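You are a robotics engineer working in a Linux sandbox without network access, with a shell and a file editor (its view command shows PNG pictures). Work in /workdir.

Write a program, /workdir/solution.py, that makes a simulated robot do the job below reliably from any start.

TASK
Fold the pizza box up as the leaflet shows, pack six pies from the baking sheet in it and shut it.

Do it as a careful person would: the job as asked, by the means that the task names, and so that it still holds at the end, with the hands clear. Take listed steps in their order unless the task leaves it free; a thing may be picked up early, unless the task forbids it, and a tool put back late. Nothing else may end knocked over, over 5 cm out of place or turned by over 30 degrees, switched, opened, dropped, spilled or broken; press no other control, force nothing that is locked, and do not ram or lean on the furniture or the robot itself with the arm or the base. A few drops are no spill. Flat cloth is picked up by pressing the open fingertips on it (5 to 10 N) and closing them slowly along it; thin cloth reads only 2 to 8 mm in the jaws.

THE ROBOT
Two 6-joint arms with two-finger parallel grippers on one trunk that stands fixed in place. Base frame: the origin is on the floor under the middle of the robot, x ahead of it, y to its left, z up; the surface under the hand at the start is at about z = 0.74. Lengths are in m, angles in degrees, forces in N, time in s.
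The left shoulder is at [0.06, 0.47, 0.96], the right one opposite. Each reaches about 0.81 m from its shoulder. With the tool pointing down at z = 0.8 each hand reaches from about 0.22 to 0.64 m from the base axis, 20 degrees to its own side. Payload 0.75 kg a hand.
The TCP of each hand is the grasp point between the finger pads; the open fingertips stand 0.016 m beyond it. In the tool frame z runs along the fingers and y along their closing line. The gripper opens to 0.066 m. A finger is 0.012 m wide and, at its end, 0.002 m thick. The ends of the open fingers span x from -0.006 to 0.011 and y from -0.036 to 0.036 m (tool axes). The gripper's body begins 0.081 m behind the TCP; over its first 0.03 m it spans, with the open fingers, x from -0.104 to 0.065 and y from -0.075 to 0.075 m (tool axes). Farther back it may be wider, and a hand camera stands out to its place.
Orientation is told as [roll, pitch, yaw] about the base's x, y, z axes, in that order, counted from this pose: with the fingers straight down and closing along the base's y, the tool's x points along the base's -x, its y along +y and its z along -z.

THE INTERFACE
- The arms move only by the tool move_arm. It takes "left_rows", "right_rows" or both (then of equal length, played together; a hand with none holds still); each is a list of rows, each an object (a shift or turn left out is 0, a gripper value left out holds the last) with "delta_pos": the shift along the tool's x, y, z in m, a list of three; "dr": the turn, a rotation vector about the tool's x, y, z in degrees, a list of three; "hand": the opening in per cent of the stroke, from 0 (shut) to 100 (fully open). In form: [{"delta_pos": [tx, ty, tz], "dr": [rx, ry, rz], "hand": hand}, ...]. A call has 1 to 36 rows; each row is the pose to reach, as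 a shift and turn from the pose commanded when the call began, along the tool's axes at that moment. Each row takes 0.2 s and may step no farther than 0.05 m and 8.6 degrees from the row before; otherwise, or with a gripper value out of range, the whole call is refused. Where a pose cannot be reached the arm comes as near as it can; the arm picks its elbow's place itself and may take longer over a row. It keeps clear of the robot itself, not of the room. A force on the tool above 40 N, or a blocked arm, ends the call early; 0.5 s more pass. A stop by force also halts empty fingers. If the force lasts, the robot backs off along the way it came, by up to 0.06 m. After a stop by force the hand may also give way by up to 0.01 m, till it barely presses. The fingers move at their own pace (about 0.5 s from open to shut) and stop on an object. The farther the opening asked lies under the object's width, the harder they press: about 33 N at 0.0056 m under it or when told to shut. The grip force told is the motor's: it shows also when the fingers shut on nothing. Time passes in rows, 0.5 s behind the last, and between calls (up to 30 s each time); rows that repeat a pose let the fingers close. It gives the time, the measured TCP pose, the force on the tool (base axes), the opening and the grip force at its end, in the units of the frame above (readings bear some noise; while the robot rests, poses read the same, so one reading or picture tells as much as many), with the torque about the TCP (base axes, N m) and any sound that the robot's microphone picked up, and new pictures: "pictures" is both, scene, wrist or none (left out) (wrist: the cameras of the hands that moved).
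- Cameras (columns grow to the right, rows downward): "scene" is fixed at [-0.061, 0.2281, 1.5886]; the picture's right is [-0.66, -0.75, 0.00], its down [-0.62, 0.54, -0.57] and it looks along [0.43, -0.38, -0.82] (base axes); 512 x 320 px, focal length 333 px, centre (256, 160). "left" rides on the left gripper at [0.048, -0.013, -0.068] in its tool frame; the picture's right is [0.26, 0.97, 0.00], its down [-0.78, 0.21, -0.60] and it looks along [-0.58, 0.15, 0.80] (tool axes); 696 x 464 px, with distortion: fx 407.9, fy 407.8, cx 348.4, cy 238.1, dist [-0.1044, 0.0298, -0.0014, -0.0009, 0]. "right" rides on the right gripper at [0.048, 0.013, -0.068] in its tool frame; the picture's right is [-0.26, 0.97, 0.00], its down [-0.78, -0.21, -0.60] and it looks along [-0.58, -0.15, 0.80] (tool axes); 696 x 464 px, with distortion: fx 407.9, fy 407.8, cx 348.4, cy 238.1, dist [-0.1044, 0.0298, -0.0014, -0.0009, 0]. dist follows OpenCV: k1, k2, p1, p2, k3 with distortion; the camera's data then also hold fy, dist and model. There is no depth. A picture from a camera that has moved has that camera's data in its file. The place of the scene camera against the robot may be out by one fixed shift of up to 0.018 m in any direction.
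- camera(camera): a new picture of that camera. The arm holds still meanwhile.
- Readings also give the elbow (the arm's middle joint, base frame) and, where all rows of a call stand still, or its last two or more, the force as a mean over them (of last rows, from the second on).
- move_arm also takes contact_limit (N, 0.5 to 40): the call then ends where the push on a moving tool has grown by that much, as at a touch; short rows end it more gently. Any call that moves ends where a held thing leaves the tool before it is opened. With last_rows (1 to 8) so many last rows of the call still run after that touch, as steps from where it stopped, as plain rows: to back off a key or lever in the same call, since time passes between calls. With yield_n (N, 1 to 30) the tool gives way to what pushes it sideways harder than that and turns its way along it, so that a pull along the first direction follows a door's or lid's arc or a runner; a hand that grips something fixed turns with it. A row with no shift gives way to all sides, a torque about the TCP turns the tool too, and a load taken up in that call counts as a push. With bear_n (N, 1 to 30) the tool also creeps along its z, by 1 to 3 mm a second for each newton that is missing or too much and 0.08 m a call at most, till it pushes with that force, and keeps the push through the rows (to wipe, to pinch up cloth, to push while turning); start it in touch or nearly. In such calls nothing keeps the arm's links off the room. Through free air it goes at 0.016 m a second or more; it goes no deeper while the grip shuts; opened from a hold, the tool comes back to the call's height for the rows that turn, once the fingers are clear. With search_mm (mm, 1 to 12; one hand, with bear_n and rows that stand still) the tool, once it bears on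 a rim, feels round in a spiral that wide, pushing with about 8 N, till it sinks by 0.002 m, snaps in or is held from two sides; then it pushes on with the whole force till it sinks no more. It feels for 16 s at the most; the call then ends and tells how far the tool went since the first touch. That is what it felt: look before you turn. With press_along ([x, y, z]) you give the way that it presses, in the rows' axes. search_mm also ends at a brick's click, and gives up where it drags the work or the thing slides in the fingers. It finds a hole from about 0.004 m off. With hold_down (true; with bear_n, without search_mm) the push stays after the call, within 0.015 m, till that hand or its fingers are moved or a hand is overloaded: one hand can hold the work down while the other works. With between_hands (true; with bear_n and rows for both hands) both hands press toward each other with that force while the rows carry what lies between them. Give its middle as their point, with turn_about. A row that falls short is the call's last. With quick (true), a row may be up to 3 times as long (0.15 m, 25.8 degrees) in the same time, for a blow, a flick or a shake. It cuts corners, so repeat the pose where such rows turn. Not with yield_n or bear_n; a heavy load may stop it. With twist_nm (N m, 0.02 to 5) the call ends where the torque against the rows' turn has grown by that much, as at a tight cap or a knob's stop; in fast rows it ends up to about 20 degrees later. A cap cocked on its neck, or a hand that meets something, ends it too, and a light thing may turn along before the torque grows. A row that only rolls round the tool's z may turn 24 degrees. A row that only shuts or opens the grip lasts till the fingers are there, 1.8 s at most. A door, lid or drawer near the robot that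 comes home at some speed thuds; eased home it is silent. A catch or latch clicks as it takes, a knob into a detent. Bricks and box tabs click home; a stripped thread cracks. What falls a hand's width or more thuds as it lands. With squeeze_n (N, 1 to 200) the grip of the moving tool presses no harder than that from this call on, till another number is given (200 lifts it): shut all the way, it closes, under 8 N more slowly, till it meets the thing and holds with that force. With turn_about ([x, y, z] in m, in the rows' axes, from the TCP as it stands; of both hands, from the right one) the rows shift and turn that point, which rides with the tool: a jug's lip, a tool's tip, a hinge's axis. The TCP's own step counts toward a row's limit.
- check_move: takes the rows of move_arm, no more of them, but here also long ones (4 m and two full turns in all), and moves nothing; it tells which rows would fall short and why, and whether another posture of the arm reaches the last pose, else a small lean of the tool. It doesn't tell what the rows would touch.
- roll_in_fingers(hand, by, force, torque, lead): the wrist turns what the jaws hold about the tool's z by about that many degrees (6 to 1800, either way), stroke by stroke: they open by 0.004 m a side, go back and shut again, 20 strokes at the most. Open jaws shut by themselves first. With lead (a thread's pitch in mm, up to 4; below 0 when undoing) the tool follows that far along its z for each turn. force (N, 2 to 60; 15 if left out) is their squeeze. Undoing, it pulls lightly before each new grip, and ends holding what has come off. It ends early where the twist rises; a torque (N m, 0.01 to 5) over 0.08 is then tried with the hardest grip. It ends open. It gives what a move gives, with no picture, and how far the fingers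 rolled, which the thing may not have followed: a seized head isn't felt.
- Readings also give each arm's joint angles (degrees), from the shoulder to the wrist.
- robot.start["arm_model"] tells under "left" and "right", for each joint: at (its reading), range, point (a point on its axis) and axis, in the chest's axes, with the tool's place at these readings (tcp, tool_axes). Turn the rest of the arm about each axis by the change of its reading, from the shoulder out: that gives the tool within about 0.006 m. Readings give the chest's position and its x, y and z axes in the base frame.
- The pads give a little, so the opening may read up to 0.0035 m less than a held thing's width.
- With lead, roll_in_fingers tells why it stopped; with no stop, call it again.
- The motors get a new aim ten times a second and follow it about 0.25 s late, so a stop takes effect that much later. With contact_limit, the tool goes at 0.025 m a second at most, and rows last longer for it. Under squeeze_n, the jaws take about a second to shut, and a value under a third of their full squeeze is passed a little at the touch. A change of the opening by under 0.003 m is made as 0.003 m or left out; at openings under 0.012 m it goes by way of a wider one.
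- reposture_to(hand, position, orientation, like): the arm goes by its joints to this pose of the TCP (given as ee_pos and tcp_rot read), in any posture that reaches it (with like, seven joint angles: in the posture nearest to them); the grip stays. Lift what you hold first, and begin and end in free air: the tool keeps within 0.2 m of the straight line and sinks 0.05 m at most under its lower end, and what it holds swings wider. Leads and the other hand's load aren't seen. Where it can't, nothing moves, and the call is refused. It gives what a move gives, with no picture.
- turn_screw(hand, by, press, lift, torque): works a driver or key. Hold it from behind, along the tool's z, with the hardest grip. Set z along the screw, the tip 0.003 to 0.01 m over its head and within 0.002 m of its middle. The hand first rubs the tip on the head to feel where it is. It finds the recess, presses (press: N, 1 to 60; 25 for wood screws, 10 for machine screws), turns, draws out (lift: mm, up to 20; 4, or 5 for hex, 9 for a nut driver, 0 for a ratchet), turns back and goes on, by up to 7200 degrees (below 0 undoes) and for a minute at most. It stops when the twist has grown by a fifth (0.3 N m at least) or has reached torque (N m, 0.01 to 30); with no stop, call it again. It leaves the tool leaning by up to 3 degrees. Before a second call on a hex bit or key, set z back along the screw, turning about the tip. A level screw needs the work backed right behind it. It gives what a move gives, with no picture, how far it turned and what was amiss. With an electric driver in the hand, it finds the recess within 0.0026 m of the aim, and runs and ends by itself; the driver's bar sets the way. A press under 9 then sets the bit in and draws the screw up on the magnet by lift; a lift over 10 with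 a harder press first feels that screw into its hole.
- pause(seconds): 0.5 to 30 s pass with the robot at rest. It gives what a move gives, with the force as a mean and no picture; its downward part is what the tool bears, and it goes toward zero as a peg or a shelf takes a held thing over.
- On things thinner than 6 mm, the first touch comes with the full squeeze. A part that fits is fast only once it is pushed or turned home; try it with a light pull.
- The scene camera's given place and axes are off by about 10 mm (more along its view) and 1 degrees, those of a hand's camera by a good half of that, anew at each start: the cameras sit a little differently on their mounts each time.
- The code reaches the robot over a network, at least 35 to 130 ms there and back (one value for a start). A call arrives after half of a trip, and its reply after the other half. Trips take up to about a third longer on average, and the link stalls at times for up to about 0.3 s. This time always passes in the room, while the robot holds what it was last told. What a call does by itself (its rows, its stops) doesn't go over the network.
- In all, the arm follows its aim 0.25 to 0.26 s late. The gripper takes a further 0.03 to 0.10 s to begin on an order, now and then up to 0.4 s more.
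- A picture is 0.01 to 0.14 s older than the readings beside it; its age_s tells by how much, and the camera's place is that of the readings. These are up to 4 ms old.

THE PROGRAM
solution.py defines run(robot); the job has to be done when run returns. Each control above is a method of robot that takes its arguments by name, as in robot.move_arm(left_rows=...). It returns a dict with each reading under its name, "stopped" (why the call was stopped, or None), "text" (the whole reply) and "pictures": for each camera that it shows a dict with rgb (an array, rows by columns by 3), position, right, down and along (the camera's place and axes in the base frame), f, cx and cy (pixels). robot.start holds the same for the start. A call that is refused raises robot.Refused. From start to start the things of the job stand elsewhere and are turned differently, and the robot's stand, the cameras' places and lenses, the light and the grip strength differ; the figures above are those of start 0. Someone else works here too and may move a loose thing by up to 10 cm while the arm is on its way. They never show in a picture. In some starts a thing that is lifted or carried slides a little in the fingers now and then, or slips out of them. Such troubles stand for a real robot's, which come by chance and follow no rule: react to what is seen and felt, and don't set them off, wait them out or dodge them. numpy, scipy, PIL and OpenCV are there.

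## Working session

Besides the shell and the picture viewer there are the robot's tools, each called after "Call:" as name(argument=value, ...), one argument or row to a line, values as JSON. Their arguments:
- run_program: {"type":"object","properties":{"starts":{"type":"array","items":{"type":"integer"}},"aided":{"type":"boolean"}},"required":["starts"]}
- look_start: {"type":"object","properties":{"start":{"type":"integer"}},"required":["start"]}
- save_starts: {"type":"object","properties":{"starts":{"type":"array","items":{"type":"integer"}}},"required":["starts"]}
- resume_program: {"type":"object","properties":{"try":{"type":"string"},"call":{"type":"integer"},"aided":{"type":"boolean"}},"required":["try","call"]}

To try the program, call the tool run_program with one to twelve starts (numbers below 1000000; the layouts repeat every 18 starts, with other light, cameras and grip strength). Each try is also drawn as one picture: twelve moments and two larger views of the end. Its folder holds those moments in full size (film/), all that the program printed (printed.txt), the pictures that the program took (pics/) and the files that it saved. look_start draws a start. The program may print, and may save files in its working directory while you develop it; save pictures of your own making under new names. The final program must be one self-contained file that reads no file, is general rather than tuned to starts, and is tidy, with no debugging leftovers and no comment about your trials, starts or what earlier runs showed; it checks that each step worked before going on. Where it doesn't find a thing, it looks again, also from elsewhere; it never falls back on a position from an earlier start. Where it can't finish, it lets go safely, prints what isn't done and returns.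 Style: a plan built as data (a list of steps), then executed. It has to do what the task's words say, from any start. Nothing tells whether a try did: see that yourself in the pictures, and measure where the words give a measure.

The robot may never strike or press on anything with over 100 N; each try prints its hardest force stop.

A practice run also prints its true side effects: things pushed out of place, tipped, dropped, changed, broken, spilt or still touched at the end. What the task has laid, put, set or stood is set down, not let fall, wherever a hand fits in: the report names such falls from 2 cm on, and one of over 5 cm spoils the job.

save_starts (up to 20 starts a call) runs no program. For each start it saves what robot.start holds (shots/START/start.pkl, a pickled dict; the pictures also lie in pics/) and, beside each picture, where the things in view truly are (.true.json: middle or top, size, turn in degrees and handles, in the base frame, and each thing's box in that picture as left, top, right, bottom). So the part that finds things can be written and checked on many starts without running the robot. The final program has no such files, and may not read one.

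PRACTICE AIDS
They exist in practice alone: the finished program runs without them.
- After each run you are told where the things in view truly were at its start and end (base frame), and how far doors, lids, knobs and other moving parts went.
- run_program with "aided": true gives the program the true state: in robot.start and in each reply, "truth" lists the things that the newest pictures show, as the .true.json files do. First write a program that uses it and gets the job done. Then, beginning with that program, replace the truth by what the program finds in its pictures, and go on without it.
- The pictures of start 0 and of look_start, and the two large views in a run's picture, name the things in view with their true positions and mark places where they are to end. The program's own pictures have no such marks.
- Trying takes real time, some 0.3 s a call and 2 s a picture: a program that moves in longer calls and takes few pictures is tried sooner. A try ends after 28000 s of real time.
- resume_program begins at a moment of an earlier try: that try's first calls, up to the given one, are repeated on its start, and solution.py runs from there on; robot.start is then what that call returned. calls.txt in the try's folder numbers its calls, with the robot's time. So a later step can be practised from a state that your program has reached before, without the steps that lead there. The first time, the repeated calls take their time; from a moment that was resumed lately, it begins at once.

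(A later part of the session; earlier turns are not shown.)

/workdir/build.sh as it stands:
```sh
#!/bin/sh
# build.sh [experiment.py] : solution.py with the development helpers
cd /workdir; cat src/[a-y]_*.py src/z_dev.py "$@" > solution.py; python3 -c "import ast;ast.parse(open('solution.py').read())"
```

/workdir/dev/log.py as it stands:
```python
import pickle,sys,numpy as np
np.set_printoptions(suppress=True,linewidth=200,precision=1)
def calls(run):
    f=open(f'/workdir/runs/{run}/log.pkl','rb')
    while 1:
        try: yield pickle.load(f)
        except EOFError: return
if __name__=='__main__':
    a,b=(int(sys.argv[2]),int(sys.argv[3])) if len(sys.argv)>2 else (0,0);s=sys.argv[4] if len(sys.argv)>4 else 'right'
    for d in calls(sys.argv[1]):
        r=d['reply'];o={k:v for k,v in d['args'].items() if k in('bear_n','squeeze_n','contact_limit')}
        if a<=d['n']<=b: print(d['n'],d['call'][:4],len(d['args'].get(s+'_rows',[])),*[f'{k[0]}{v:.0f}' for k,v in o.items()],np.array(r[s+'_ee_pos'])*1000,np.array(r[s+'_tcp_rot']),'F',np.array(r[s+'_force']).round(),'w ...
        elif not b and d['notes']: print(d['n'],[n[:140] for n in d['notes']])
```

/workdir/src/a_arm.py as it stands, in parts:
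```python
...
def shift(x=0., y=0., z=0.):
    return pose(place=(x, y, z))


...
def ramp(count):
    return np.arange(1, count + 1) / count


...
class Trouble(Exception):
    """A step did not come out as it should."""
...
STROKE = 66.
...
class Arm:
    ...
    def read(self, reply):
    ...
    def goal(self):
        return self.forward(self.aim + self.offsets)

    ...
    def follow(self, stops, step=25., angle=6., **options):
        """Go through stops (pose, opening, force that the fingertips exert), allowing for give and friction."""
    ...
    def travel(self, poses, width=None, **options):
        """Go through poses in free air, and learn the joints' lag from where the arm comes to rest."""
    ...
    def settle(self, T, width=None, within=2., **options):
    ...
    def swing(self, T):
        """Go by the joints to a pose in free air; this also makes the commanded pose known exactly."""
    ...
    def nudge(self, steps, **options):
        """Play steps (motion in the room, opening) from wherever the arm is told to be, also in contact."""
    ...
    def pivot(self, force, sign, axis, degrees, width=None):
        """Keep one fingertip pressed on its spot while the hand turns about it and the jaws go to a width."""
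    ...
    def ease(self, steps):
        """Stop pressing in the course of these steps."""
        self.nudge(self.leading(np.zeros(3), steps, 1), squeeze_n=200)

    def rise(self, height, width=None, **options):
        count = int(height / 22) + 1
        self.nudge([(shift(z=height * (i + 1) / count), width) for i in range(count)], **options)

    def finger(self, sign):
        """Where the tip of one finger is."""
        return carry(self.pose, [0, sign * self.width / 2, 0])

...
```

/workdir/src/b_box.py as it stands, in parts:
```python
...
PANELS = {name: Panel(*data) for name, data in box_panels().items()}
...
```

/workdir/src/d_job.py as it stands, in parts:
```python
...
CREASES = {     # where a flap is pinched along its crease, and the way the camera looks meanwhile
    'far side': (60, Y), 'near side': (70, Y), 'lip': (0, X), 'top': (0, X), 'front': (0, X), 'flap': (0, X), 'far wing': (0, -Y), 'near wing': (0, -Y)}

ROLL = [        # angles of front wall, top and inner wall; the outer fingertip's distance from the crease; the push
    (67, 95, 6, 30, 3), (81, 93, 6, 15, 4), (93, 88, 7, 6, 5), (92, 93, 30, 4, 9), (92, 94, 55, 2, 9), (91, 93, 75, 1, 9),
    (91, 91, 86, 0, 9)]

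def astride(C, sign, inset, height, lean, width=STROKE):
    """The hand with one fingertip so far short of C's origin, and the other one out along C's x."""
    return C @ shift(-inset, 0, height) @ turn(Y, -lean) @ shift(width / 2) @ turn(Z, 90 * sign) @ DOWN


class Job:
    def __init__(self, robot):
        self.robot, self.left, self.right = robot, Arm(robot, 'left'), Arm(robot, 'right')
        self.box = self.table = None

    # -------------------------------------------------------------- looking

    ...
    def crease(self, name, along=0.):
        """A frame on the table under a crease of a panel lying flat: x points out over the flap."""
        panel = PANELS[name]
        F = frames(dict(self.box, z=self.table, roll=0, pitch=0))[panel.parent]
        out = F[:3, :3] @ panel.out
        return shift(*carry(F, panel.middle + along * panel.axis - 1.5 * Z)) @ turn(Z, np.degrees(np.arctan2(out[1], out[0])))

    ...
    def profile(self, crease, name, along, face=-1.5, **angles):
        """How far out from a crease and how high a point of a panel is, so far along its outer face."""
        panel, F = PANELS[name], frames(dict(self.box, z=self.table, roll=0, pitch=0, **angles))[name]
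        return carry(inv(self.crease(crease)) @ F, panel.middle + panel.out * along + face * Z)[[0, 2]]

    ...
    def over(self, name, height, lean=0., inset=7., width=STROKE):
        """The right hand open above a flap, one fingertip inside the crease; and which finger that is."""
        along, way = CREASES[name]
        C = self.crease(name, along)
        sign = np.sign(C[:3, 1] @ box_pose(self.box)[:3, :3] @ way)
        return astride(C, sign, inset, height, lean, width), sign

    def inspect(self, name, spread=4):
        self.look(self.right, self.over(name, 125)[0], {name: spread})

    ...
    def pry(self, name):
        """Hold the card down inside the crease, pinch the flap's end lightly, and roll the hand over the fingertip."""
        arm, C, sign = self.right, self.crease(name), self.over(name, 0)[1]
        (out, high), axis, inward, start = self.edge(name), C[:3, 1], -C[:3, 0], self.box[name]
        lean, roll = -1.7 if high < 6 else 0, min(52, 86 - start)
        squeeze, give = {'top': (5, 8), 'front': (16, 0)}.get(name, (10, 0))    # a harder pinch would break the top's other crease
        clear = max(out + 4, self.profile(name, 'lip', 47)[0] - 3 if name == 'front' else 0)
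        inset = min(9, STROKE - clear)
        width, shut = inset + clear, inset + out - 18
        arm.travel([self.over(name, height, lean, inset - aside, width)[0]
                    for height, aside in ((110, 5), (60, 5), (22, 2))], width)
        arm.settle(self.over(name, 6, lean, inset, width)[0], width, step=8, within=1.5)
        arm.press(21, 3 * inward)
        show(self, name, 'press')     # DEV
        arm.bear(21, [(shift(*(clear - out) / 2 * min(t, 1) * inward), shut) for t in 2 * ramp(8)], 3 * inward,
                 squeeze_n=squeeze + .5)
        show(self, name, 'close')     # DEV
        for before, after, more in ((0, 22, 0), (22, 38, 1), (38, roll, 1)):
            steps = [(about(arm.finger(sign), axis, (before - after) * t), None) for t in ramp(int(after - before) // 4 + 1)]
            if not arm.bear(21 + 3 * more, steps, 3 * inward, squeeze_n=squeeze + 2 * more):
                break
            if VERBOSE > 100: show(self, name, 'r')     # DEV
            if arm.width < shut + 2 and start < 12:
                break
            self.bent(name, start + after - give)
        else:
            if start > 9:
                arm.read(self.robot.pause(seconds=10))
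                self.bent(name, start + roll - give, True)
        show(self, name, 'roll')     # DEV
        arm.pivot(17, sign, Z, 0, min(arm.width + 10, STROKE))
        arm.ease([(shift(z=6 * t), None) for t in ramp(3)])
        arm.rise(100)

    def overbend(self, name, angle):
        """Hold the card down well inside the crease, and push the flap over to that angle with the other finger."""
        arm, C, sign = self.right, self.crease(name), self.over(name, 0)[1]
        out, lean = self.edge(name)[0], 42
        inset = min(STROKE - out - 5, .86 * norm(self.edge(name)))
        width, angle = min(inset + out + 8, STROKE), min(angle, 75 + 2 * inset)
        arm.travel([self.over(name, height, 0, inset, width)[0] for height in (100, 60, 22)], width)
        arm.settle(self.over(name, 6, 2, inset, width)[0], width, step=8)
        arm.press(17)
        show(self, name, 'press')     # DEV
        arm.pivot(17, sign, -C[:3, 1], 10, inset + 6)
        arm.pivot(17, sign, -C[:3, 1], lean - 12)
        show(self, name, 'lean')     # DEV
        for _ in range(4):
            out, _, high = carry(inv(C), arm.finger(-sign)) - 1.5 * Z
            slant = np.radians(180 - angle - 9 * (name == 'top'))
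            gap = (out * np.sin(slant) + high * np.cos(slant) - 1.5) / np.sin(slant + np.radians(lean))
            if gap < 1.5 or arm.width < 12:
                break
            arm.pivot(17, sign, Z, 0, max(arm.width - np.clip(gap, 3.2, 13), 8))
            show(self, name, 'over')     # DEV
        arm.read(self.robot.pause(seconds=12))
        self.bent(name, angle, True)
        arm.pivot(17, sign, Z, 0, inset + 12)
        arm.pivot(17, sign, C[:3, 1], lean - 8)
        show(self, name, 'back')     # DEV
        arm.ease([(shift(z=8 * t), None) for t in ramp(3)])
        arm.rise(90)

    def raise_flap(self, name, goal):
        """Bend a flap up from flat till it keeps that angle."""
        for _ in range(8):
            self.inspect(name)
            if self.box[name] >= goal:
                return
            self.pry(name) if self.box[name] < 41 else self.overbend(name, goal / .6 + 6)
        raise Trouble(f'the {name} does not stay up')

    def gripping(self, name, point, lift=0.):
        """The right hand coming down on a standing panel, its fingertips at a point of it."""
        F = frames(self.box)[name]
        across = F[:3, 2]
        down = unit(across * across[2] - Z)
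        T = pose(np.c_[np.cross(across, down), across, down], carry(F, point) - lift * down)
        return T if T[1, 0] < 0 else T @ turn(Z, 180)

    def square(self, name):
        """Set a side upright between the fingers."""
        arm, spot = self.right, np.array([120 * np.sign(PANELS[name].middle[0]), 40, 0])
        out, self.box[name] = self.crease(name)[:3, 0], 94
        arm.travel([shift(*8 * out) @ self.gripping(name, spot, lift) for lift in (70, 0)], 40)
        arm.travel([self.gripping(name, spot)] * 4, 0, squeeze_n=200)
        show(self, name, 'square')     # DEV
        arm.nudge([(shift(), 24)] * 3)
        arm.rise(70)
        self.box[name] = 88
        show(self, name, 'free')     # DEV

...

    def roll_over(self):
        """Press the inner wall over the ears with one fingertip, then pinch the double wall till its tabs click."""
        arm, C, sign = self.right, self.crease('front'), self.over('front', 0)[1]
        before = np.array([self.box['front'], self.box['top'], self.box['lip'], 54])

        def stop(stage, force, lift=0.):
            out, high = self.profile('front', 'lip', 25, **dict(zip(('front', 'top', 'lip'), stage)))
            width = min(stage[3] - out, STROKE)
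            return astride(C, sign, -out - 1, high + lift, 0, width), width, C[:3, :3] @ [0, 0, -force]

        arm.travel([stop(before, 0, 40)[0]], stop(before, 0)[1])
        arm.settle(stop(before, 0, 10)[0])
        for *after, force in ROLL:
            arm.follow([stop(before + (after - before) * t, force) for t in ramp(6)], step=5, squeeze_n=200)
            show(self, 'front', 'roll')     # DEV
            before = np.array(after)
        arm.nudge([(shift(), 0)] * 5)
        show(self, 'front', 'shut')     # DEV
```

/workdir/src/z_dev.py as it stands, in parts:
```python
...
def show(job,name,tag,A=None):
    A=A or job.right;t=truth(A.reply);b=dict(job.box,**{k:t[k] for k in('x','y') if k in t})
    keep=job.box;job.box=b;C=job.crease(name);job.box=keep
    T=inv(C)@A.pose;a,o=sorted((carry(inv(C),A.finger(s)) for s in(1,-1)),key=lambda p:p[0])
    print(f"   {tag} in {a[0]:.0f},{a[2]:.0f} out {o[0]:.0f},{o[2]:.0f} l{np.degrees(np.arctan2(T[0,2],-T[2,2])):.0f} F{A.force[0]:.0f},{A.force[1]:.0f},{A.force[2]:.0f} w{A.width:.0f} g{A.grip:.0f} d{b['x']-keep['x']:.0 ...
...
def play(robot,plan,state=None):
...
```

Call:
resume_program(
  try="026_start0",
  call=148,
  aided=true,
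)

```text
start 0: the program ran to its end; ended at 892 s after 282 calls; force stops 4, the hardest at 54 N; side effects: pie box front is still touched; pie box roll is still touched; pie box inner is still touched; picture: runs/046_start0/film.png
truly, at the start (base frame, m): pizza box middle [0.368, -0.277, 0.741], turned 178.0 degrees; pie middle [0.316, 0.184, 0.755], turned -74.0 degrees; pizza box inside top [0.368, -0.279, 0.743], turned 178.0 degrees; pie middle [0.413, 0.118, 0.755], turned 138.0 degrees; pie middle [0.479, 0.215, 0.755], turned -148.0 degrees; pie middle [0.331, 0.102, 0.755], turned 175.0 degrees; pie middle [0.494, 0.134, 0.755], turned 101.0 degrees; pie middle [0.397, 0.2, 0.755], turned -111.0 degrees; baking sheet middle [0.405, 0.159, 0.744], turned 101.0 degrees; pizza box front wall middle [0.373, -0.145, 0.741], turned to -0.0 degrees (shut 90.0, open 0.0); pizza box wall top middle [0.374, -0.116, 0.741], turned to -0.0 degrees (shut 90.0, open 0.0); pizza box right front ear middle [0.246, -0.14, 0.741], turned to -0.0 degrees (shut 90.0, open 0.0); pizza box inner wall middle [0.375, -0.088, 0.741], turned to 0.0 degrees (shut 90.0, open 0.0); pizza box right side middle [0.241, -0.273, 0.741], turned to 0.0 degrees (shut 90.0, open 0.0); pizza box left front ear middle [0.5, -0.149, 0.741], turned to -0.0 degrees (shut 90.0, open 0.0); pizza box left side middle [0.495, -0.281, 0.741], turned to 0.0 degrees (shut 90.0, open 0.0)
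truly, at the end (base frame, m): pizza box middle [0.403, -0.322, 0.742], turned 180.0 degrees; pie middle [0.316, 0.184, 0.755], turned -74.0 degrees; pizza box inside top [0.403, -0.324, 0.743], turned 180.0 degrees; pie middle [0.413, 0.118, 0.755], turned 138.0 degrees; pie middle [0.479, 0.215, 0.755], turned -148.0 degrees; pie middle [0.331, 0.102, 0.755], turned 175.0 degrees; pie middle [0.494, 0.134, 0.755], turned 101.0 degrees; pie middle [0.397, 0.2, 0.755], turned -111.0 degrees; pizza box wall top middle [0.404, -0.172, 0.769], turned to 81.2 degrees (shut 90.0, open 0.0); pizza box inner wall middle [0.404, -0.182, 0.796], turned to 1.0 degrees (shut 90.0, open 0.0); pizza box front wall middle [0.404, -0.193, 0.754], turned to 28.6 degrees (shut 90.0, open 0.0); pizza box right front ear middle [0.323, -0.209, 0.773], turned to 72.3 degrees (shut 90.0, open 0.0); pizza box left side middle [0.509, -0.322, 0.767], turned to 78.4 degrees (shut 90.0, open 0.0); pizza box right side middle [0.296, -0.321, 0.767], turned to 77.1 degrees (shut 90.0, open 0.0); pizza box right back ear middle [0.32, -0.436, 0.772], turned to 66.5 degrees (shut 90.0, open 0.0); pizza box left back ear middle [0.484, -0.439, 0.772], turned to 62.5 degrees (shut 90.0, open 0.0)
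truly, parts that move: pizza box front wall turns from 90 (shut) to 0 (open) degrees: -0 at the start, -1.3 to 69.5 on the way, 28.6 at the end; pizza box wall top turns from 90 (shut) to 0 (open) degrees: -0 at the start, -0 to 129.3 on the way, 81.2 at the end; pizza box right front ear turns from 90 (shut) to 0 (open) degrees: -0 at the start, -13.8 to 122.6 on the way, 72.3 at the end; pizza box inner wall turns from 90 (shut) to 0 (open) degrees: 0 at the start, -1.4 to 14.7 on the way, 1 at the end; pizza box right side turns from 90 (shut) to 0 (open) degrees: 0 at the start, 0 to 141 on the way, 77.1 at the end; pizza box left front ear turns from 90 (shut) to 0 (open) degrees: -0 at the start, -11.8 to 110.5 on the way, 65.2 at the end; pizza box left side turns from 90 (shut) to 0 (open) degrees: 0 at the start, 0 to 140.4 on the way, 78.4 at the end; pizza box right back ear turns from 90 (shut) to 0 (open) degrees: -0.2 at the start, -14.1 to 116.5 on the way, 66.5 at the end
ov0.96 at 411,-264,0 err[ 2.2  2.3 -0.8  0.4] top=75/73.2
== inspect front @ 368
 look18 sh0.66 ov0.99 at 411,-264,1 err[ 1.6  1.7 -1.   0.7] front=3/0.8
== pry front @ 370
   press in -1,3 out 63,0 l-2 F5,7,21 w65 g0 d-2,-2,-1 a0.8 top=73.1 lip=1.5 
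   close in -1,3 out 55,0 l-3 F8,10,20 w56 g14 d-2,-2,-1 a0.6 top=90.5 lip=1.6 
   roll in 4,4 out 35,41 l49 F-6,2,31 w48 g16 d-2,-4,-1 a47.0 top=98.8 lip=-1.2 
   # 383 stopped in row 5 (right hand): the force on the to
== inspect front @ 387
 look19 sh0.89 ov0.96 at 410,-270,0 err[ 0.9  2.5 -0.4  0.1] front=18/17.7
== pry front @ 389
   press in -9,3 out 56,2 l-0 F4,5,23 w65 g0 d-1,-2,-0 a17.7 top=73.4 lip=1.3 
   close in -9,3 out 51,2 l-1 F6,8,22 w60 g15 d-1,-2,-0 a18.0 top=74.9 lip=1.3 
   roll in 2,4 out 31,39 l50 F-3,3,29 w45 g14 d-1,-6,-0 a69.5 top=80.6 lip=-0.3 
   # 401 stopped in row 2 (right hand): the force on the to
== inspect front @ 405
 look20 sh0.72 ov0.96 at 408,-272,0 err[0.9 1.3 0.5 0.4] front=39/37.1
== square far side @ 407
   square in 1,20 out 3,20 l4 F7,4,0 w2 g33 d-3,-1,-0 t1 a88.4 top=73.4 lip=1.4 
   free in -12,86 out 12,87 l4 F1,1,-4 w24 g0 d-3,-1,-0 a83.7 top=73.4 lip=1.4 
== square near side @ 411
   square in 2,83 out 2,83 l5 F-1,-1,2 w0 g24 d-3,-1,-0 a74.3 top=73.4 lip=1.4 
   free in -7,143 out 17,145 l6 F1,0,-4 w24 g0 d-3,-1,-0 a74.3 top=73.4 lip=1.4 
== inspect front @ 415
 look21 sh0.74 ov0.95 at 407,-272,1 err[ 1.6  1.3 -0.2  0.9] front=33/29.9
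== watch top lip far front ear near front ear @ 417
== roll_over @ 417
   roll in -7,56 out 34,56 l0 F5,6,-1 w41 g0 d-2,-1,-1 a32.8 top=82.7 lip=0.9 far front ear=74.0 near front ear=72.1 
   roll in -13,53 out 26,53 l0 F5,6,-1 w38 g0 d-2,-7,-1 a34.9 top=96.7 lip=2.4 far front ear=74.3 near front ear=72.1 
   roll in -19,51 out 22,52 l0 F4,6,0 w42 g0 d-2,-10,-1 a35.6 top=100.5 lip=2.8 far front ear=74.1 near front ear=75.4 
   roll in 16,28 out 50,28 l-1 F-1,-2,2 w34 g0 d-5,-47,-1 a27.2 top=73.6 lip=1.5 far front ear=65.6 near front ear=72.4 
   roll in 26,19 out 50,19 l-1 F-2,-2,2 w24 g0 d-5,-51,-1 a27.6 top=73.6 lip=1.5 far front ear=65.3 near front ear=72.3 
   roll in 31,18 out 49,17 l-1 F-3,-5,6 w17 g7 d-5,-51,-1 a28.4 top=73.6 lip=1.5 far front ear=65.3 near front ear=72.3 
   roll in 32,18 out 48,18 l-1 F1,-0,9 w16 g33 d-4,-50,-1 a28.5 top=81.2 lip=1.1 far front ear=65.2 near front ear=72.3 
   shut in 32,18 out 48,18 l-1 F0,-0,9 w16 g33 d-4,-50,-1 a28.6 top=81.2 lip=1.0 far front ear=65.2 near front ear=72.3 
== end @ 430
```

```bash
cd /workdir; grep -v '^   \(press\|close\|lean\|over\|turn\|open\)' runs/046_start0/printed.txt | cut -c1-150 | head -80; python3 dev/log.py 046_start0
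```

```text
== side far side @ 148
 look0 sh0.74 ov0.95 at 392,-276,-5 err[ 2.7  2.4 -0.3  0.7] far side=76/74.9
   # 162 stopped in row 4 (right hand): the force on the to
   back in -39,3 out 12,10 l8 F-3,-3,22 w52 g0 d-9,-4,0 a84.5 
== side near side @ 166
 look1 sh0.57 ov0.98 at 384,-275,-5 err[ 0.8  4.6  0.4 -0.2] near side=79/79.3
   # 177 stopped in row 5 (right hand): the held thing left
   # 179 stopped in row 2 (right hand): the held thing left
   back in -39,3 out 15,10 l8 F-6,-0,22 w54 g0 d-1,-4,0 a83.6 
== fix @ 186
== inspect far side @ 186
 look2 sh0.63 ov0.95 at 396,-284,-3 err[12.  -1.   0.3  2.5] far side=97/84.4
== move_box 407 -271 3 @ 188
 look3 sh0.69 ov0.90 at 412,-273,4 err[ 7.4  1.1 -0.1  2.2] far side=94/84.6
== fold_ear far back ear @ 195
 look4 sh0.94 ov0.99 at 405,-272,3 err[ 0.4  1.5 -1.4  0.6]
   # 211 stopped in row 5 (right hand): the held thing left
 look5 sh0.93 ov0.99 at 418,-262,-4 err[ 0.2  2.9 -0.7  0.2] far back ear=72/63.5
== fold_ear near back ear @ 219
 look6 sh0.93 ov0.99 at 418,-262,-4 err[ 0.1  3.4 -0.5  0.2]
 look7 sh0.92 ov0.99 at 410,-259,-4 err[ 0.3  3.1 -1.   0.1] near back ear=71/67.7
== fold_ear far front ear @ 238
 look8 sh0.69 ov0.98 at 410,-258,-4 err[ 0.4  4.  -0.8  0.1]
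   # 253 stopped in row 5 (right hand): the held thing left
 look9 sh0.73 ov0.98 at 423,-271,3 err[ 1.1  3.  -0.5  0.1] far front ear=66/64.1
== fold_ear near front ear @ 261
 look10 sh0.72 ov0.99 at 423,-272,3 err[ 1.1  2.5 -0.4 -0. ]
 look11 sh0.69 ov0.99 at 420,-273,3 err[ 1.   3.3 -0.3  0.4] near front ear=76/72.5
== watch top lip @ 279
== raise_flap top 72 @ 279
 look12 sh0.63 ov0.97 at 417,-271,3 err[-1.7  4.6  2.5  0.2] top=0/0.1
   roll in -4,3 out 33,28 l35 F-4,-3,23 w44 g0 d2,-4,-0 a0.4 top=0.4 lip=-0.2 
 look13 sh0.59 ov0.98 at 419,-269,3 err[-0.6  3.7  0.7  0.2] top=1/0.4
   roll in -4,3 out 34,46 l48 F-4,-1,27 w58 g5 d1,-5,-0 a44.6 top=44.6 lip=14.5 
 look14 sh0.59 ov0.98 at 419,-261,1 err[-0.3  4.6  0.7  0.4] top=15/15.9
   roll in 3,4 out 34,43 l51 F-6,-1,29 w50 g5 d0,-5,-0 a54.5 top=54.5 lip=13.4 
   # 331 stopped in row 4 (right hand): the force on the to
 look15 sh0.68 ov0.97 at 416,-256,1 err[-0.5  4.   1.5  0.3] top=27/27.7
   roll in -7,3 out 17,32 l50 F-6,-4,29 w38 g0 d-1,-4,1 a91.1 top=91.1 lip=10.3 
 look16 sh0.67 ov0.97 at 413,-255,0 err[ 2.2  2.  -0.9  0. ] top=51/52.2
   back in -22,3 out 15,8 l8 F-2,-0,23 w37 g0 d-2,-2,-0 a79.7 top=79.7 lip=2.1 
 look17 sh0.71 ov0.96 at 411,-264,0 err[ 2.2  2.3 -0.8  0.4] top=75/73.2
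== inspect front @ 368
 look18 sh0.66 ov0.99 at 411,-264,1 err[ 1.6  1.7 -1.   0.7] front=3/0.8
== pry front @ 370
   roll in 4,4 out 35,41 l49 F-6,2,31 w48 g16 d-2,-4,-1 a47.0 top=98.8 lip=-1.2 
   # 383 stopped in row 5 (right hand): the force on the to
== inspect front @ 387
 look19 sh0.89 ov0.96 at 410,-270,0 err[ 0.9  2.5 -0.4  0.1] front=18/17.7
== pry front @ 389
   roll in 2,4 out 31,39 l50 F-3,3,29 w45 g14 d-1,-6,-0 a69.5 top=80.6 lip=-0.3 
   # 401 stopped in row 2 (right hand): the force on the to
== inspect front @ 405
 look20 sh0.72 ov0.96 at 408,-272,0 err[0.9 1.3 0.5 0.4] front=39/37.1
== square far side @ 407
   square in 1,20 out 3,20 l4 F7,4,0 w2 g33 d-3,-1,-0 t1 a88.4 top=73.4 lip=1.4 
   free in -12,86 out 12,87 l4 F1,1,-4 w24 g0 d-3,-1,-0 a83.7 top=73.4 lip=1.4 
== square near side @ 411
   square in 2,83 out 2,83 l5 F-1,-1,2 w0 g24 d-3,-1,-0 a74.3 top=73.4 lip=1.4 
   free in -7,143 out 17,145 l6 F1,0,-4 w24 g0 d-3,-1,-0 a74.3 top=73.4 lip=1.4 
== inspect front @ 415
 look21 sh0.74 ov0.95 at 407,-272,1 err[ 1.6  1.3 -0.2  0.9] front=33/29.9
== watch top lip far front ear near front ear @ 417
== roll_over @ 417
   roll in -7,56 out 34,56 l0 F5,6,-1 w41 g0 d-2,-1,-1 a32.8 top=82.7 lip=0.9 far front ear=74.0 near front ear=72.1 
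   roll in -13,53 out 26,53 l0 F5,6,-1 w38 g0 d-2,-7,-1 a34.9 top=96.7 lip=2.4 far front ear=74.3 near front ear=72.1 
   roll in -19,51 out 22,52 l0 F4,6,0 w42 g0 d-2,-10,-1 a35.6 top=100.5 lip=2.8 far front ear=74.1 near front ear=75.4 
   roll in 16,28 out 50,28 l-1 F-1,-2,2 w34 g0 d-5,-47,-1 a27.2 top=73.6 lip=1.5 far front ear=65.6 near front ear=72.4 
   roll in 26,19 out 50,19 l-1 F-2,-2,2 w24 g0 d-5,-51,-1 a27.6 top=73.6 lip=1.5 far front ear=65.3 near front ear=72.3 
   roll in 31,18 out 49,17 l-1 F-3,-5,6 w17 g7 d-5,-51,-1 a28.4 top=73.6 lip=1.5 far front ear=65.3 near front ear=72.3 
   roll in 32,18 out 48,18 l-1 F1,-0,9 w16 g33 d-4,-50,-1 a28.5 top=81.2 lip=1.1 far front ear=65.2 near front ear=72.3 
   shut in 32,18 out 48,18 l-1 F0,-0,9 w16 g33 d-4,-50,-1 a28.6 top=81.2 lip=1.0 far front ear=65.2 near front ear=72.3 
== end @ 430
162 ['stopped in row 4 (right hand): the force on the tool passed its limit at 40 N (the readings are from after the stop); the commanded pose is ']
177 ['stopped in row 5 (right hand): the held thing left the tool; the commanded pose is now the measured one']
179 ['stopped in row 2 (right hand): the held thing left the tool; the commanded pose is now the measured one']
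211 ['stopped in row 5 (right hand): the held thing left the tool; the commanded pose is now the measured one']
253 ['stopped in row 5 (right hand): the held thing left the tool; the commanded pose is now the measured one']
331 ['stopped in row 4 (right hand): the force on the tool passed its limit at 44 N (the readings are from after the stop); the commanded pose is ']
383 ['stopped in row 5 (right hand): the force on the tool passed its limit at 54 N (the readings are from after the stop); the commanded pose is ']
401 ['stopped in row 2 (right hand): the force on the tool passed its limit at 50 N (the readings are from after the stop); the commanded pose is ']
```

View /workdir/runs/046_start0/film.png

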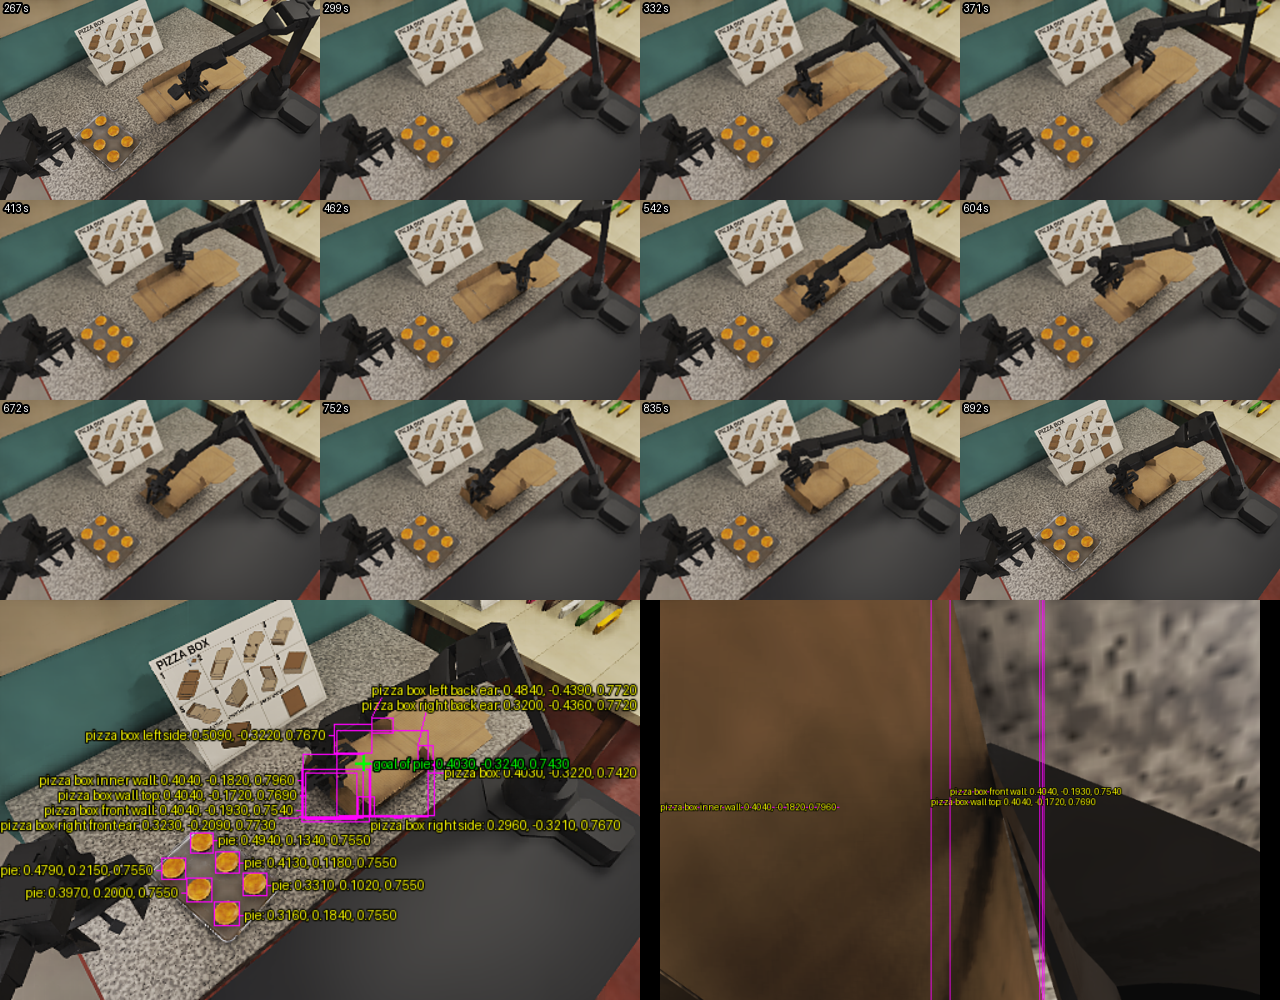

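```bash
cd /workdir; python3 dev/log.py 046_start0 407 416; python3 dev/log.py 046_start0 378 386;  python3 dev/log.py 046_start0 397 404; cd dev; python3 -c "
from log import calls
for d in calls('046_start0'):
    if d['n'] in (412,413): print(d['reply']['text'])
"; ls ../runs/046_start0/state*
```

```text
407 move 1 s200 [ 411.4 -143.4  874.3] [-2.3  0.3  2.7] F [-3. -3.  1.] w65.9 g0 
408 move 19 [ 513.4 -231.5  774.5] [-4.   1.7 93.1] F [ 0. -0.  2.] w40.0 g0 
409 move 4 s200 [ 507.1 -230.8  775.9] [-3.9  1.6 93.1] F [7. 4. 0.] w2.5 g33 
410 move 3 [ 505.  -229.5  776.6] [-4.   1.8 93.1] F [ 7.  4. -3.] w24.5 g0 
411 move 4 [ 505.  -228.9  842.4] [-3.8  2.1 92.9] F [ 1.  1. -4.] w24.5 g0 
412 move 13 [ 297.8 -231.1  847. ] [ 3.7  1.2 93.9] F [1. 0. 2.] w40.3 g0 
413 move 6 s200 [ 303.4 -234.7  839.1] [ 4.6  1.4 94.1] F [-1. -1.  2.] w0.0 g24 
414 move 3 [ 303.3 -234.8  839. ] [ 4.6  1.4 93.8] F [-0.  0.  2.] w24.1 g0 
415 move 4 [ 300.8 -235.7  899.7] [ 5.7  2.  93.7] F [ 1.  0. -4.] w24.1 g0 
416 repo 0 [ 408.1 -147.   875. ] [-2.3  0.2  3.1] F [-5. -5.  1.] w24.1 g0 
378 move 4 b21 [ 411.6 -131.   757.6] [-3.6 -0.3  4.1] F [ 5.  7. 21.] w64.8 g0 
379 move 8 b21 s16 [ 411.6 -135.2  757.6] [-4.  -0.2  4.1] F [ 8. 10. 20.] w56.2 g14 
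380 move 6 b21 s16 [ 409.2 -142.2  765.7] [17.8 -0.1  4.6] F [ 2.  3. 26.] w55.1 g13 
381 move 5 b24 s18 [ 406.7 -147.1  769. ] [33.7 -0.2  4.8] F [-1.  5. 24.] w49.3 g16 
382 move 4 b24 s18 [ 405.9 -153.2  771.8] [48.3 -0.7  5.4] F [-6.  2. 31.] w48.2 g16 
383 move 5 b17 s200 [ 407.5 -150.9  775. ] [48.9 -0.7  5.3] F [-2. -0.  4.] w58.0 g0 ['stopped in row 5 (right hand): the force on the tool passed its limit at 54 N (the readings are from after the']
384 move 3 b10 [ 407.1 -152.2  773.4] [48.3 -0.8  5.7] F [ 0. -1. 10.] w54.4 g0 
385 move 3 b17 s200 [ 406.8 -151.6  774.1] [48.  -1.2  5.6] F [ 4.  2. 15.] w56.9 g0 
386 move 3 s200 [ 404.9 -151.1  776.8] [48.4 -0.1  5.1] F [ 4.  2. -4.] w57.2 g0 
397 move 6 b21 s16 [ 407.9 -152.2  765.2] [19.8  0.   3.7] F [ 3.  5. 24.] w46.1 g12 
398 move 5 b24 s18 [ 406.1 -158.1  768.7] [35.6  0.   4.5] F [ 0.  6. 26.] w45.7 g9 
399 move 4 b24 s18 [ 405.5 -164.1  770.7] [49.8 -1.1  5.4] F [-6.  1. 31.] w45.0 g14 
400 paus 0 [ 405.4 -164.4  770.7] [50.  -0.8  5.2] F [-3.  3. 29.] w45.0 g14 
401 move 5 b17 s200 [ 406.  -163.6  772.1] [50.4 -0.8  4.8] F [-2. -1.  5.] w50.8 g6 ['stopped in row 2 (right hand): the force on the tool passed its limit at 50 N (the readings are from after the']
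402 move 3 b10 [ 406.1 -163.6  772.2] [50.4 -0.8  4.8] F [-0.  0. 11.] w50.8 g7 
403 move 3 b17 s200 [ 405.9 -162.7  773. ] [49.9 -0.9  4.9] F [ 3.  4. 13.] w53.3 g0 
404 move 3 s200 [ 403.8 -164.3  774.6] [50.1 -0.4  5.5] F [ 3.  2. -0.] w55.1 g0 
t: 850.2
left_ee_pos: [0.3018, 0.3302, 0.9911]
left_tcp_rot: [0.3, 0.9, 0.2]
left_force: [0.0, 0.5, 0.4]
left_moment: [0.02, 0.01, -0.03]
left_gripper_width: 0.0659
left_grip_force: 0.0
left_joint angles: [29.9, -12.7, 0.0, 117.1, 0.2, 76.5, 30.0]
left_elbow: [0.0529, 0.4741, 1.2658]
right_ee_pos: [0.2978, -0.2311, 0.847]
right_tcp_rot: [3.7, 1.2, 93.9]
right_force: [0.7, 0.4, 2.4]
right_moment: [-0.1, 0.11, 0.06]
right_gripper_width: 0.0403
right_grip_force: 0.1
right_joint angles: [44.3, 12.1, 0.0, 118.3, 1.8, 53.2, -50.8]
right_elbow: [0.147, -0.385, 1.2409]
right joints allow a turn about the tool's z of: [220.0, -120.0]
chest position: [0.0001, 0.0, 0.9599]
chest axes: [[1.0, 0.0, 0.0], [0.0, 1.0, 0.0], [0.0, 0.0, 1.0]]
stops so far: 7, the hardest at 65 N
t: 852.0
left_ee_pos: [0.3018, 0.3302, 0.9911]
left_tcp_rot: [0.3, 0.9, 0.2]
left_force: [0.0, -1.3, 0.3]
left_mean force: [0.15, -0.04, 0.16]
left_moment: [0.01, -0.04, 0.01]
left_gripper_width: 0.0659
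left_grip_force: 0.0
left_joint angles: [29.9, -12.7, 0.0, 117.1, 0.2, 76.5, 30.0]
left_elbow: [0.0529, 0.4741, 1.2658]
right_ee_pos: [0.3034, -0.2347, 0.8391]
right_tcp_rot: [4.6, 1.4, 94.1]
right_force: [-1.2, -1.0, 2.4]
right_mean force: [0.22, 0.32, 2.14]
right_moment: [-0.13, 0.05, 0.03]
right_gripper_width: 0.0
right_grip_force: 23.5
right_joint angles: [42.9, 13.8, 0.0, 117.8, 2.2, 52.9, -52.5]
right_elbow: [0.155, -0.3821, 1.237]
right joints allow a turn about the tool's z of: [220.0, -120.0]
chest position: [0.0001, 0.0, 0.9599]
chest axes: [[1.0, 0.0, 0.0], [0.0, 1.0, 0.0], [0.0, 0.0, 1.0]]
stops so far: 7, the hardest at 65 N
../runs/046_start0/state166.pkl
../runs/046_start0/state186.pkl
../runs/046_start0/state188.pkl
../runs/046_start0/state195.pkl
../runs/046_start0/state219.pkl
../runs/046_start0/state238.pkl
../runs/046_start0/state261.pkl
../runs/046_start0/state279.pkl
../runs/046_start0/state368.pkl
../runs/046_start0/state370.pkl
../runs/046_start0/state387.pkl
../runs/046_start0/state389.pkl
../runs/046_start0/state405.pkl
../runs/046_start0/state407.pkl
../runs/046_start0/state411.pkl
../runs/046_start0/state415.pkl
../runs/046_start0/state417.pkl
../runs/046_start0/state430.pkl
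```

```bash
cd /workdir
python3 - <<'E'
s=open('src/d_job.py').read()
s=s.replace("""        arm.pivot(17, sign, Z, 0, min(arm.width + 10, STROKE))
        arm.ease([(shift(z=6 * t), None) for t in ramp(3)])
        arm.rise(100)
""","""        arm.ease([(shift(z=12 * t), min(arm.width + 12, STROKE)) for t in ramp(4)])
        arm.rise(100)
""")
s=s.replace("""        arm.travel([shift(*8 * out) @ self.gripping(name, spot, lift) for lift in (70, 0)], 40)
""","""        arm.swing(shift(*8 * out) @ self.gripping(name, spot, 90))
        arm.travel([shift(*8 * out) @ self.gripping(name, spot, lift) for lift in (70, 0)], 40)
""")
open('src/d_job.py','w').write(s)
E
cat > exp/e1.py <<'E'
def run(robot):
    global VERBOSE,QUIET
    VERBOSE=50
    play(robot,[(watch,'top','far side','near side'),('inspect','front'),('pry','front'),('inspect','front'),('square','far side'),('square','near side'),('inspect','front'),(watch,'top','lip','far front ear','near front ear','near side'),('roll_over',)],'/workdir/runs/046_start0/state405.pkl')
E
./build.sh exp/e1.py; cd dev; python3 fake.py | tail -12
```

```text
== watch top far side near side @ 405
== inspect front @ 405
== pry front @ 406
== inspect front @ 421
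== square far side @ 422
== square near side @ 427
== inspect front @ 432
== watch top lip far front ear near front ear near side @ 433
== roll_over @ 433
== end @ 443
```

Call:
resume_program(
  try="046_start0",
  call=405,
  aided=true,
)

```text
start 0: the program ran to its end; ended at 937 s after 40 calls; force stops 5, the hardest at 54 N; side effects: pie box front is still touched; pie box roll is still touched; pie box inner is still touched; picture: runs/047_start0/film.png
truly, at the start (base frame, m): pizza box middle [0.368, -0.277, 0.741], turned 178.0 degrees; pie middle [0.316, 0.184, 0.755], turned -74.0 degrees; pizza box inside top [0.368, -0.279, 0.743], turned 178.0 degrees; pie middle [0.413, 0.118, 0.755], turned 138.0 degrees; pie middle [0.479, 0.215, 0.755], turned -148.0 degrees; pie middle [0.331, 0.102, 0.755], turned 175.0 degrees; pie middle [0.494, 0.134, 0.755], turned 101.0 degrees; pie middle [0.397, 0.2, 0.755], turned -111.0 degrees; baking sheet middle [0.405, 0.159, 0.744], turned 101.0 degrees; pizza box front wall middle [0.373, -0.145, 0.741], turned to -0.0 degrees (shut 90.0, open 0.0); pizza box wall top middle [0.374, -0.116, 0.741], turned to -0.0 degrees (shut 90.0, open 0.0); pizza box right front ear middle [0.246, -0.14, 0.741], turned to -0.0 degrees (shut 90.0, open 0.0); pizza box inner wall middle [0.375, -0.088, 0.741], turned to 0.0 degrees (shut 90.0, open 0.0); pizza box right side middle [0.241, -0.273, 0.741], turned to 0.0 degrees (shut 90.0, open 0.0); pizza box left front ear middle [0.5, -0.149, 0.741], turned to -0.0 degrees (shut 90.0, open 0.0); pizza box left side middle [0.495, -0.281, 0.741], turned to 0.0 degrees (shut 90.0, open 0.0)
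truly, at the end (base frame, m): pizza box middle [0.407, -0.271, 0.79], turned 179.0 degrees; pie middle [0.316, 0.184, 0.755], turned -74.0 degrees; pizza box inside top [0.407, -0.272, 0.792], turned 179.0 degrees; pie middle [0.413, 0.118, 0.755], turned 138.0 degrees; pie middle [0.479, 0.215, 0.755], turned -148.0 degrees; pie middle [0.331, 0.102, 0.755], turned 175.0 degrees; pie middle [0.494, 0.134, 0.755], turned 101.0 degrees; pie middle [0.397, 0.2, 0.755], turned -111.0 degrees; pizza box wall top middle [0.409, -0.155, 0.788], turned to 96.7 degrees (shut 90.0, open 0.0); pizza box inner wall middle [0.408, -0.178, 0.774], turned to 58.0 degrees (shut 90.0, open 0.0); pizza box front wall middle [0.409, -0.163, 0.764], turned to 88.7 degrees (shut 90.0, open 0.0); pizza box left side middle [0.508, -0.261, 0.812], turned to 90.0 degrees (shut 90.0, open 0.0); pizza box right side middle [0.306, -0.257, 0.812], turned to 90.2 degrees (shut 90.0, open 0.0); pizza box back wall middle [0.404, -0.389, 0.848], turned to -3.2 degrees (shut 90.0, open 0.0); baking sheet middle [0.405, 0.159, 0.744], turned 101.0 degrees; box leaflet middle [0.775, -0.204, 0.873], turned -88.0 degrees
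truly, parts that move: pizza box front wall turns from 90 (shut) to 0 (open) degrees: -0 at the start, -1.3 to 95.1 on the way, 88.7 at the end; pizza box wall top turns from 90 (shut) to 0 (open) degrees: -0 at the start, -0 to 129.3 on the way, 96.7 at the end; pizza box right front ear turns from 90 (shut) to 0 (open) degrees: -0 at the start, -13.8 to 122.6 on the way, 89.5 at the end; pizza box inner wall turns from 90 (shut) to 0 (open) degrees: 0 at the start, -1.4 to 58 on the way, 58 at the end; pizza box right side turns from 90 (shut) to 0 (open) degrees: 0 at the start, 0 to 141 on the way, 90.2 at the end; pizza box left front ear turns from 90 (shut) to 0 (open) degrees: -0 at the start, -11.8 to 119.9 on the way, 89.5 at the end; pizza box left side turns from 90 (shut) to 0 (open) degrees: 0 at the start, 0 to 140.4 on the way, 90 at the end; pizza box right back ear turns from 90 (shut) to 0 (open) degrees: -0.2 at the start, -14.1 to 116.5 on the way, 66.5 at the end
== watch top far side near side @ 405
== inspect front @ 405
 look0 sh0.70 ov0.96 at 408,-272,0 err[0.8 1.3 0.4 0.4] front=39/37.1
== pry front @ 407
   press in -8,3 out 46,2 l-0 F5,9,22 w54 g0 d-2,-2,-0 a37.1 top=73.7 far side=72.8 near side=74.3 
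   close in -8,3 out 27,2 l-1 F4,4,25 w34 g3 d-2,-2,-0 a57.1 top=73.4 far side=70.6 near side=74.0 
   roll in -1,4 out 21,26 l45 F-6,-0,30 w32 g0 d-1,-2,-0 a95.1 top=58.7 far side=71.5 near side=74.0 
== inspect front @ 420
 look1 sh0.82 ov0.96 at 410,-273,-1 err[ 1.7  5.7 -0.8  0. ] front=58/52.1
== square far side @ 422
   square in -1,19 out 0,19 l4 F8,4,-3 w2 g33 d0,-5,-0 t1 a92.0 top=60.5 far side=92.0 near side=None 
   free in -16,87 out 8,88 l4 F1,1,-4 w24 g0 d0,-4,-0 a84.4 top=60.5 far side=84.4 near side=74.1 
== square near side @ 427
   square in -3,19 out -0,19 l4 F-5,-3,5 w2 g33 d-5,-5,-0 a92.0 top=60.5 far side=None near side=92.0 
   free in -14,79 out 10,81 l5 F0,0,-5 w24 g0 d-5,-5,-0 a83.7 top=60.5 far side=84.2 near side=83.7 
== inspect front @ 432
 look2 sh0.78 ov0.95 at 407,-274,-1 err[ 2.   4.2 -0.5  0.4] front=52/48.6
== watch top lip far front ear near front ear near side @ 434
== roll_over @ 434
   roll in -3,63 out 37,64 l1 F6,6,2 w40 g0 d-2,-4,-0 a59.8 top=92.6 lip=2.3 far front ear=83.8 near front ear=84.1 near side=82.3 
   roll in -17,59 out 23,60 l0 F4,6,2 w40 g0 d-2,-4,-0 a73.4 top=92.3 lip=2.6 far front ear=102.0 near front ear=103.2 near side=83.7 
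   roll in -27,56 out 14,56 l0 F6,5,0 w40 g0 d-2,-5,-0 a81.5 top=91.9 lip=2.8 far front ear=112.4 near front ear=113.9 near side=86.8 
   roll in -30,51 out 8,51 l-0 F-13,-11,31 w38 g12 d-2,-5,-0 a85.1 top=93.3 lip=6.6 far front ear=113.3 near front ear=115.9 near side=91.7 
   # 442 stopped in row 2 (right hand): the force on the to
   roll in -30,52 out 18,52 l-0 F-1,1,1 w48 g0 d-2,-6,-0 a85.4 top=93.6 lip=5.3 far front ear=105.0 near front ear=114.3 near side=91.4  the force on the tool passed 
   roll in -2,46 out 16,46 l2 F-4,2,21 w18 g10 d-1,4,-0 t26 a88.2 top=96.5 lip=43.2 far front ear=89.5 near front ear=89.5 near side=90.2 
   roll in 2,46 out 15,46 l2 F-6,-0,21 w13 g8 d-0,3,-0 t25 a88.5 top=96.8 lip=52.9 far front ear=89.5 near front ear=89.5 near side=90.2 
   shut in 3,45 out 15,45 l2 F-1,3,20 w12 g33 d-0,3,-0 t27 a88.7 top=96.7 lip=58.0 far front ear=89.5 near front ear=89.5 near side=90.2 
== end @ 445
```

```bash
cd /workdir
python3 - <<'E'
s=open('src/d_job.py').read()
a=s.index("ROLL = [");b=s.index("def astride")
s=s[:a]+'''ROLL = [    # the inner fingertip out from the front crease and its height, the opening, the push, and how far the box slides
    (6, 70, 50, 1, 2), (-32, 56, 50, 2, 34), (-32, 53, 44, 5, 36), (-30, 42, 34, 10, 36), (-23, 33, 25, 9, 36),
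    (-15, 28, 17, 7, 36), (-10, 25, 11, 5, 36)]


'''+s[b:]
a=s.index("    def roll_over(self):")
s=s[:a]+'''    def roll_over(self):
        """Draw the wall upright by its inner wall, press that over the ears, and pinch both till the tabs click."""
        arm, C, sign = self.right, self.crease('front'), self.over('front', 0)[1]

        def stop(out, high, width, force, slide):
            return astride(C, sign, slide - out, high, 0, width), width, -force * Z

        out, high = self.profile('front', 'lip', 30)
        before = np.array([out + 4, high + 8, 50, 0, 0])
        arm.travel([stop(*before + [8, 40, 0, 0, 0])[0]], 50)
        arm.settle(stop(*before)[0])
        for after in np.array(ROLL):
            arm.follow([stop(*before + (after - before) * t) for t in ramp(8)], step=5, squeeze_n=200)
            show(self, 'front', 'roll')     # DEV
            before = after
        arm.nudge([(shift(), 0)] * 5)
        show(self, 'front', 'shut')     # DEV
'''
a=s.index("    def raise_flap");b=s.index("    def gripping")
s=s[:a]+'''    def raise_flap(self, name, angle):
        """Bend a flap up from flat and on to that angle, from which it springs back."""
        for _ in range(10):
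            self.inspect(name)
            if self.box[name] < 41:
                self.pry(name)
            elif self.overbend(name, angle):
                return
        raise Trouble(f'the {name} does not stay up')

'''+s[b:]
s=s.replace('''    def overbend(self, name, angle):
        """Hold the card down well inside the crease, and push the flap over to that angle with the other finger."""''','''    def overbend(self, name, goal):
        """Hold the card down well inside the crease, and push the flap over with the other finger. True at the goal."""''')
s=s.replace("min(angle, 75 + 2 * inset)","min(goal, 75 + 2 * inset)")
s=s.replace("""        arm.ease([(shift(z=8 * t), None) for t in ramp(3)])
        arm.rise(90)
""","""        arm.ease([(shift(z=8 * t), None) for t in ramp(3)])
        arm.rise(90)
        return angle > goal - 3
""")
s=s.replace("""        clear = max(out + 4""","""        squeeze += min(1.5 * self.slips[name], 4.5)
        clear = max(out + 4""")
s=s.replace("""            if arm.width < shut + 2 and start < 12:
                break""","""            if arm.width < shut + 2 and start < 12:
                self.slips[name] += 1
                break""")
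s=s.replace("""        self.box = self.table = None
""","""        self.box = self.table = None
        self.slips = dict.fromkeys(CREASES, 0)
""")
open('src/d_job.py','w').write(s)
E
cat > exp/e1.py <<'E'
def fix(job):
    job.box.update({'far side':92,'near side':92,**{k:-12 for k in PANELS if 'ear' in k[-3:]}})
def run(robot):
    global VERBOSE,QUIET
    VERBOSE=50;QUIET=1
    play(robot,[('raise_flap','far side',157),('raise_flap','near side',157),(fix,),('inspect','far side'),('move_box',407,-271,3),(watch,'far side','near side'),('fold_ear','far back ear'),('fold_ear','near back ear'),('fold_ear','far front ear'),('fold_ear','near front ear'),
      (watch,'top','lip'),('raise_flap','top',122),(watch,'top','far side','near side'),('inspect','front'),('pry','front'),('inspect','front'),('pry','front'),('inspect','front'),('pry','front'),('inspect','front'),('square','far side'),('square','near side'),('inspect','front'),(watch,'top','lip','far front ear','near front ear','near side'),('roll_over',)],'/workdir/runs/026_start0/state148.pkl')
E
./build.sh exp/e1.py; cd dev; python3 fake.py | tail -12
```

```text
== fix @ 180
== inspect far side @ 180
== move_box 407 -271 3 @ 181
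== watch far side near side @ 187
== fold_ear far back ear @ 187
== fold_ear near back ear @ 203
== fold_ear far front ear @ 219
== fold_ear near front ear @ 235
== watch top lip @ 251
== raise_flap top 122 @ 251
TROUBLE the top does not stay up
== end @ 361
```

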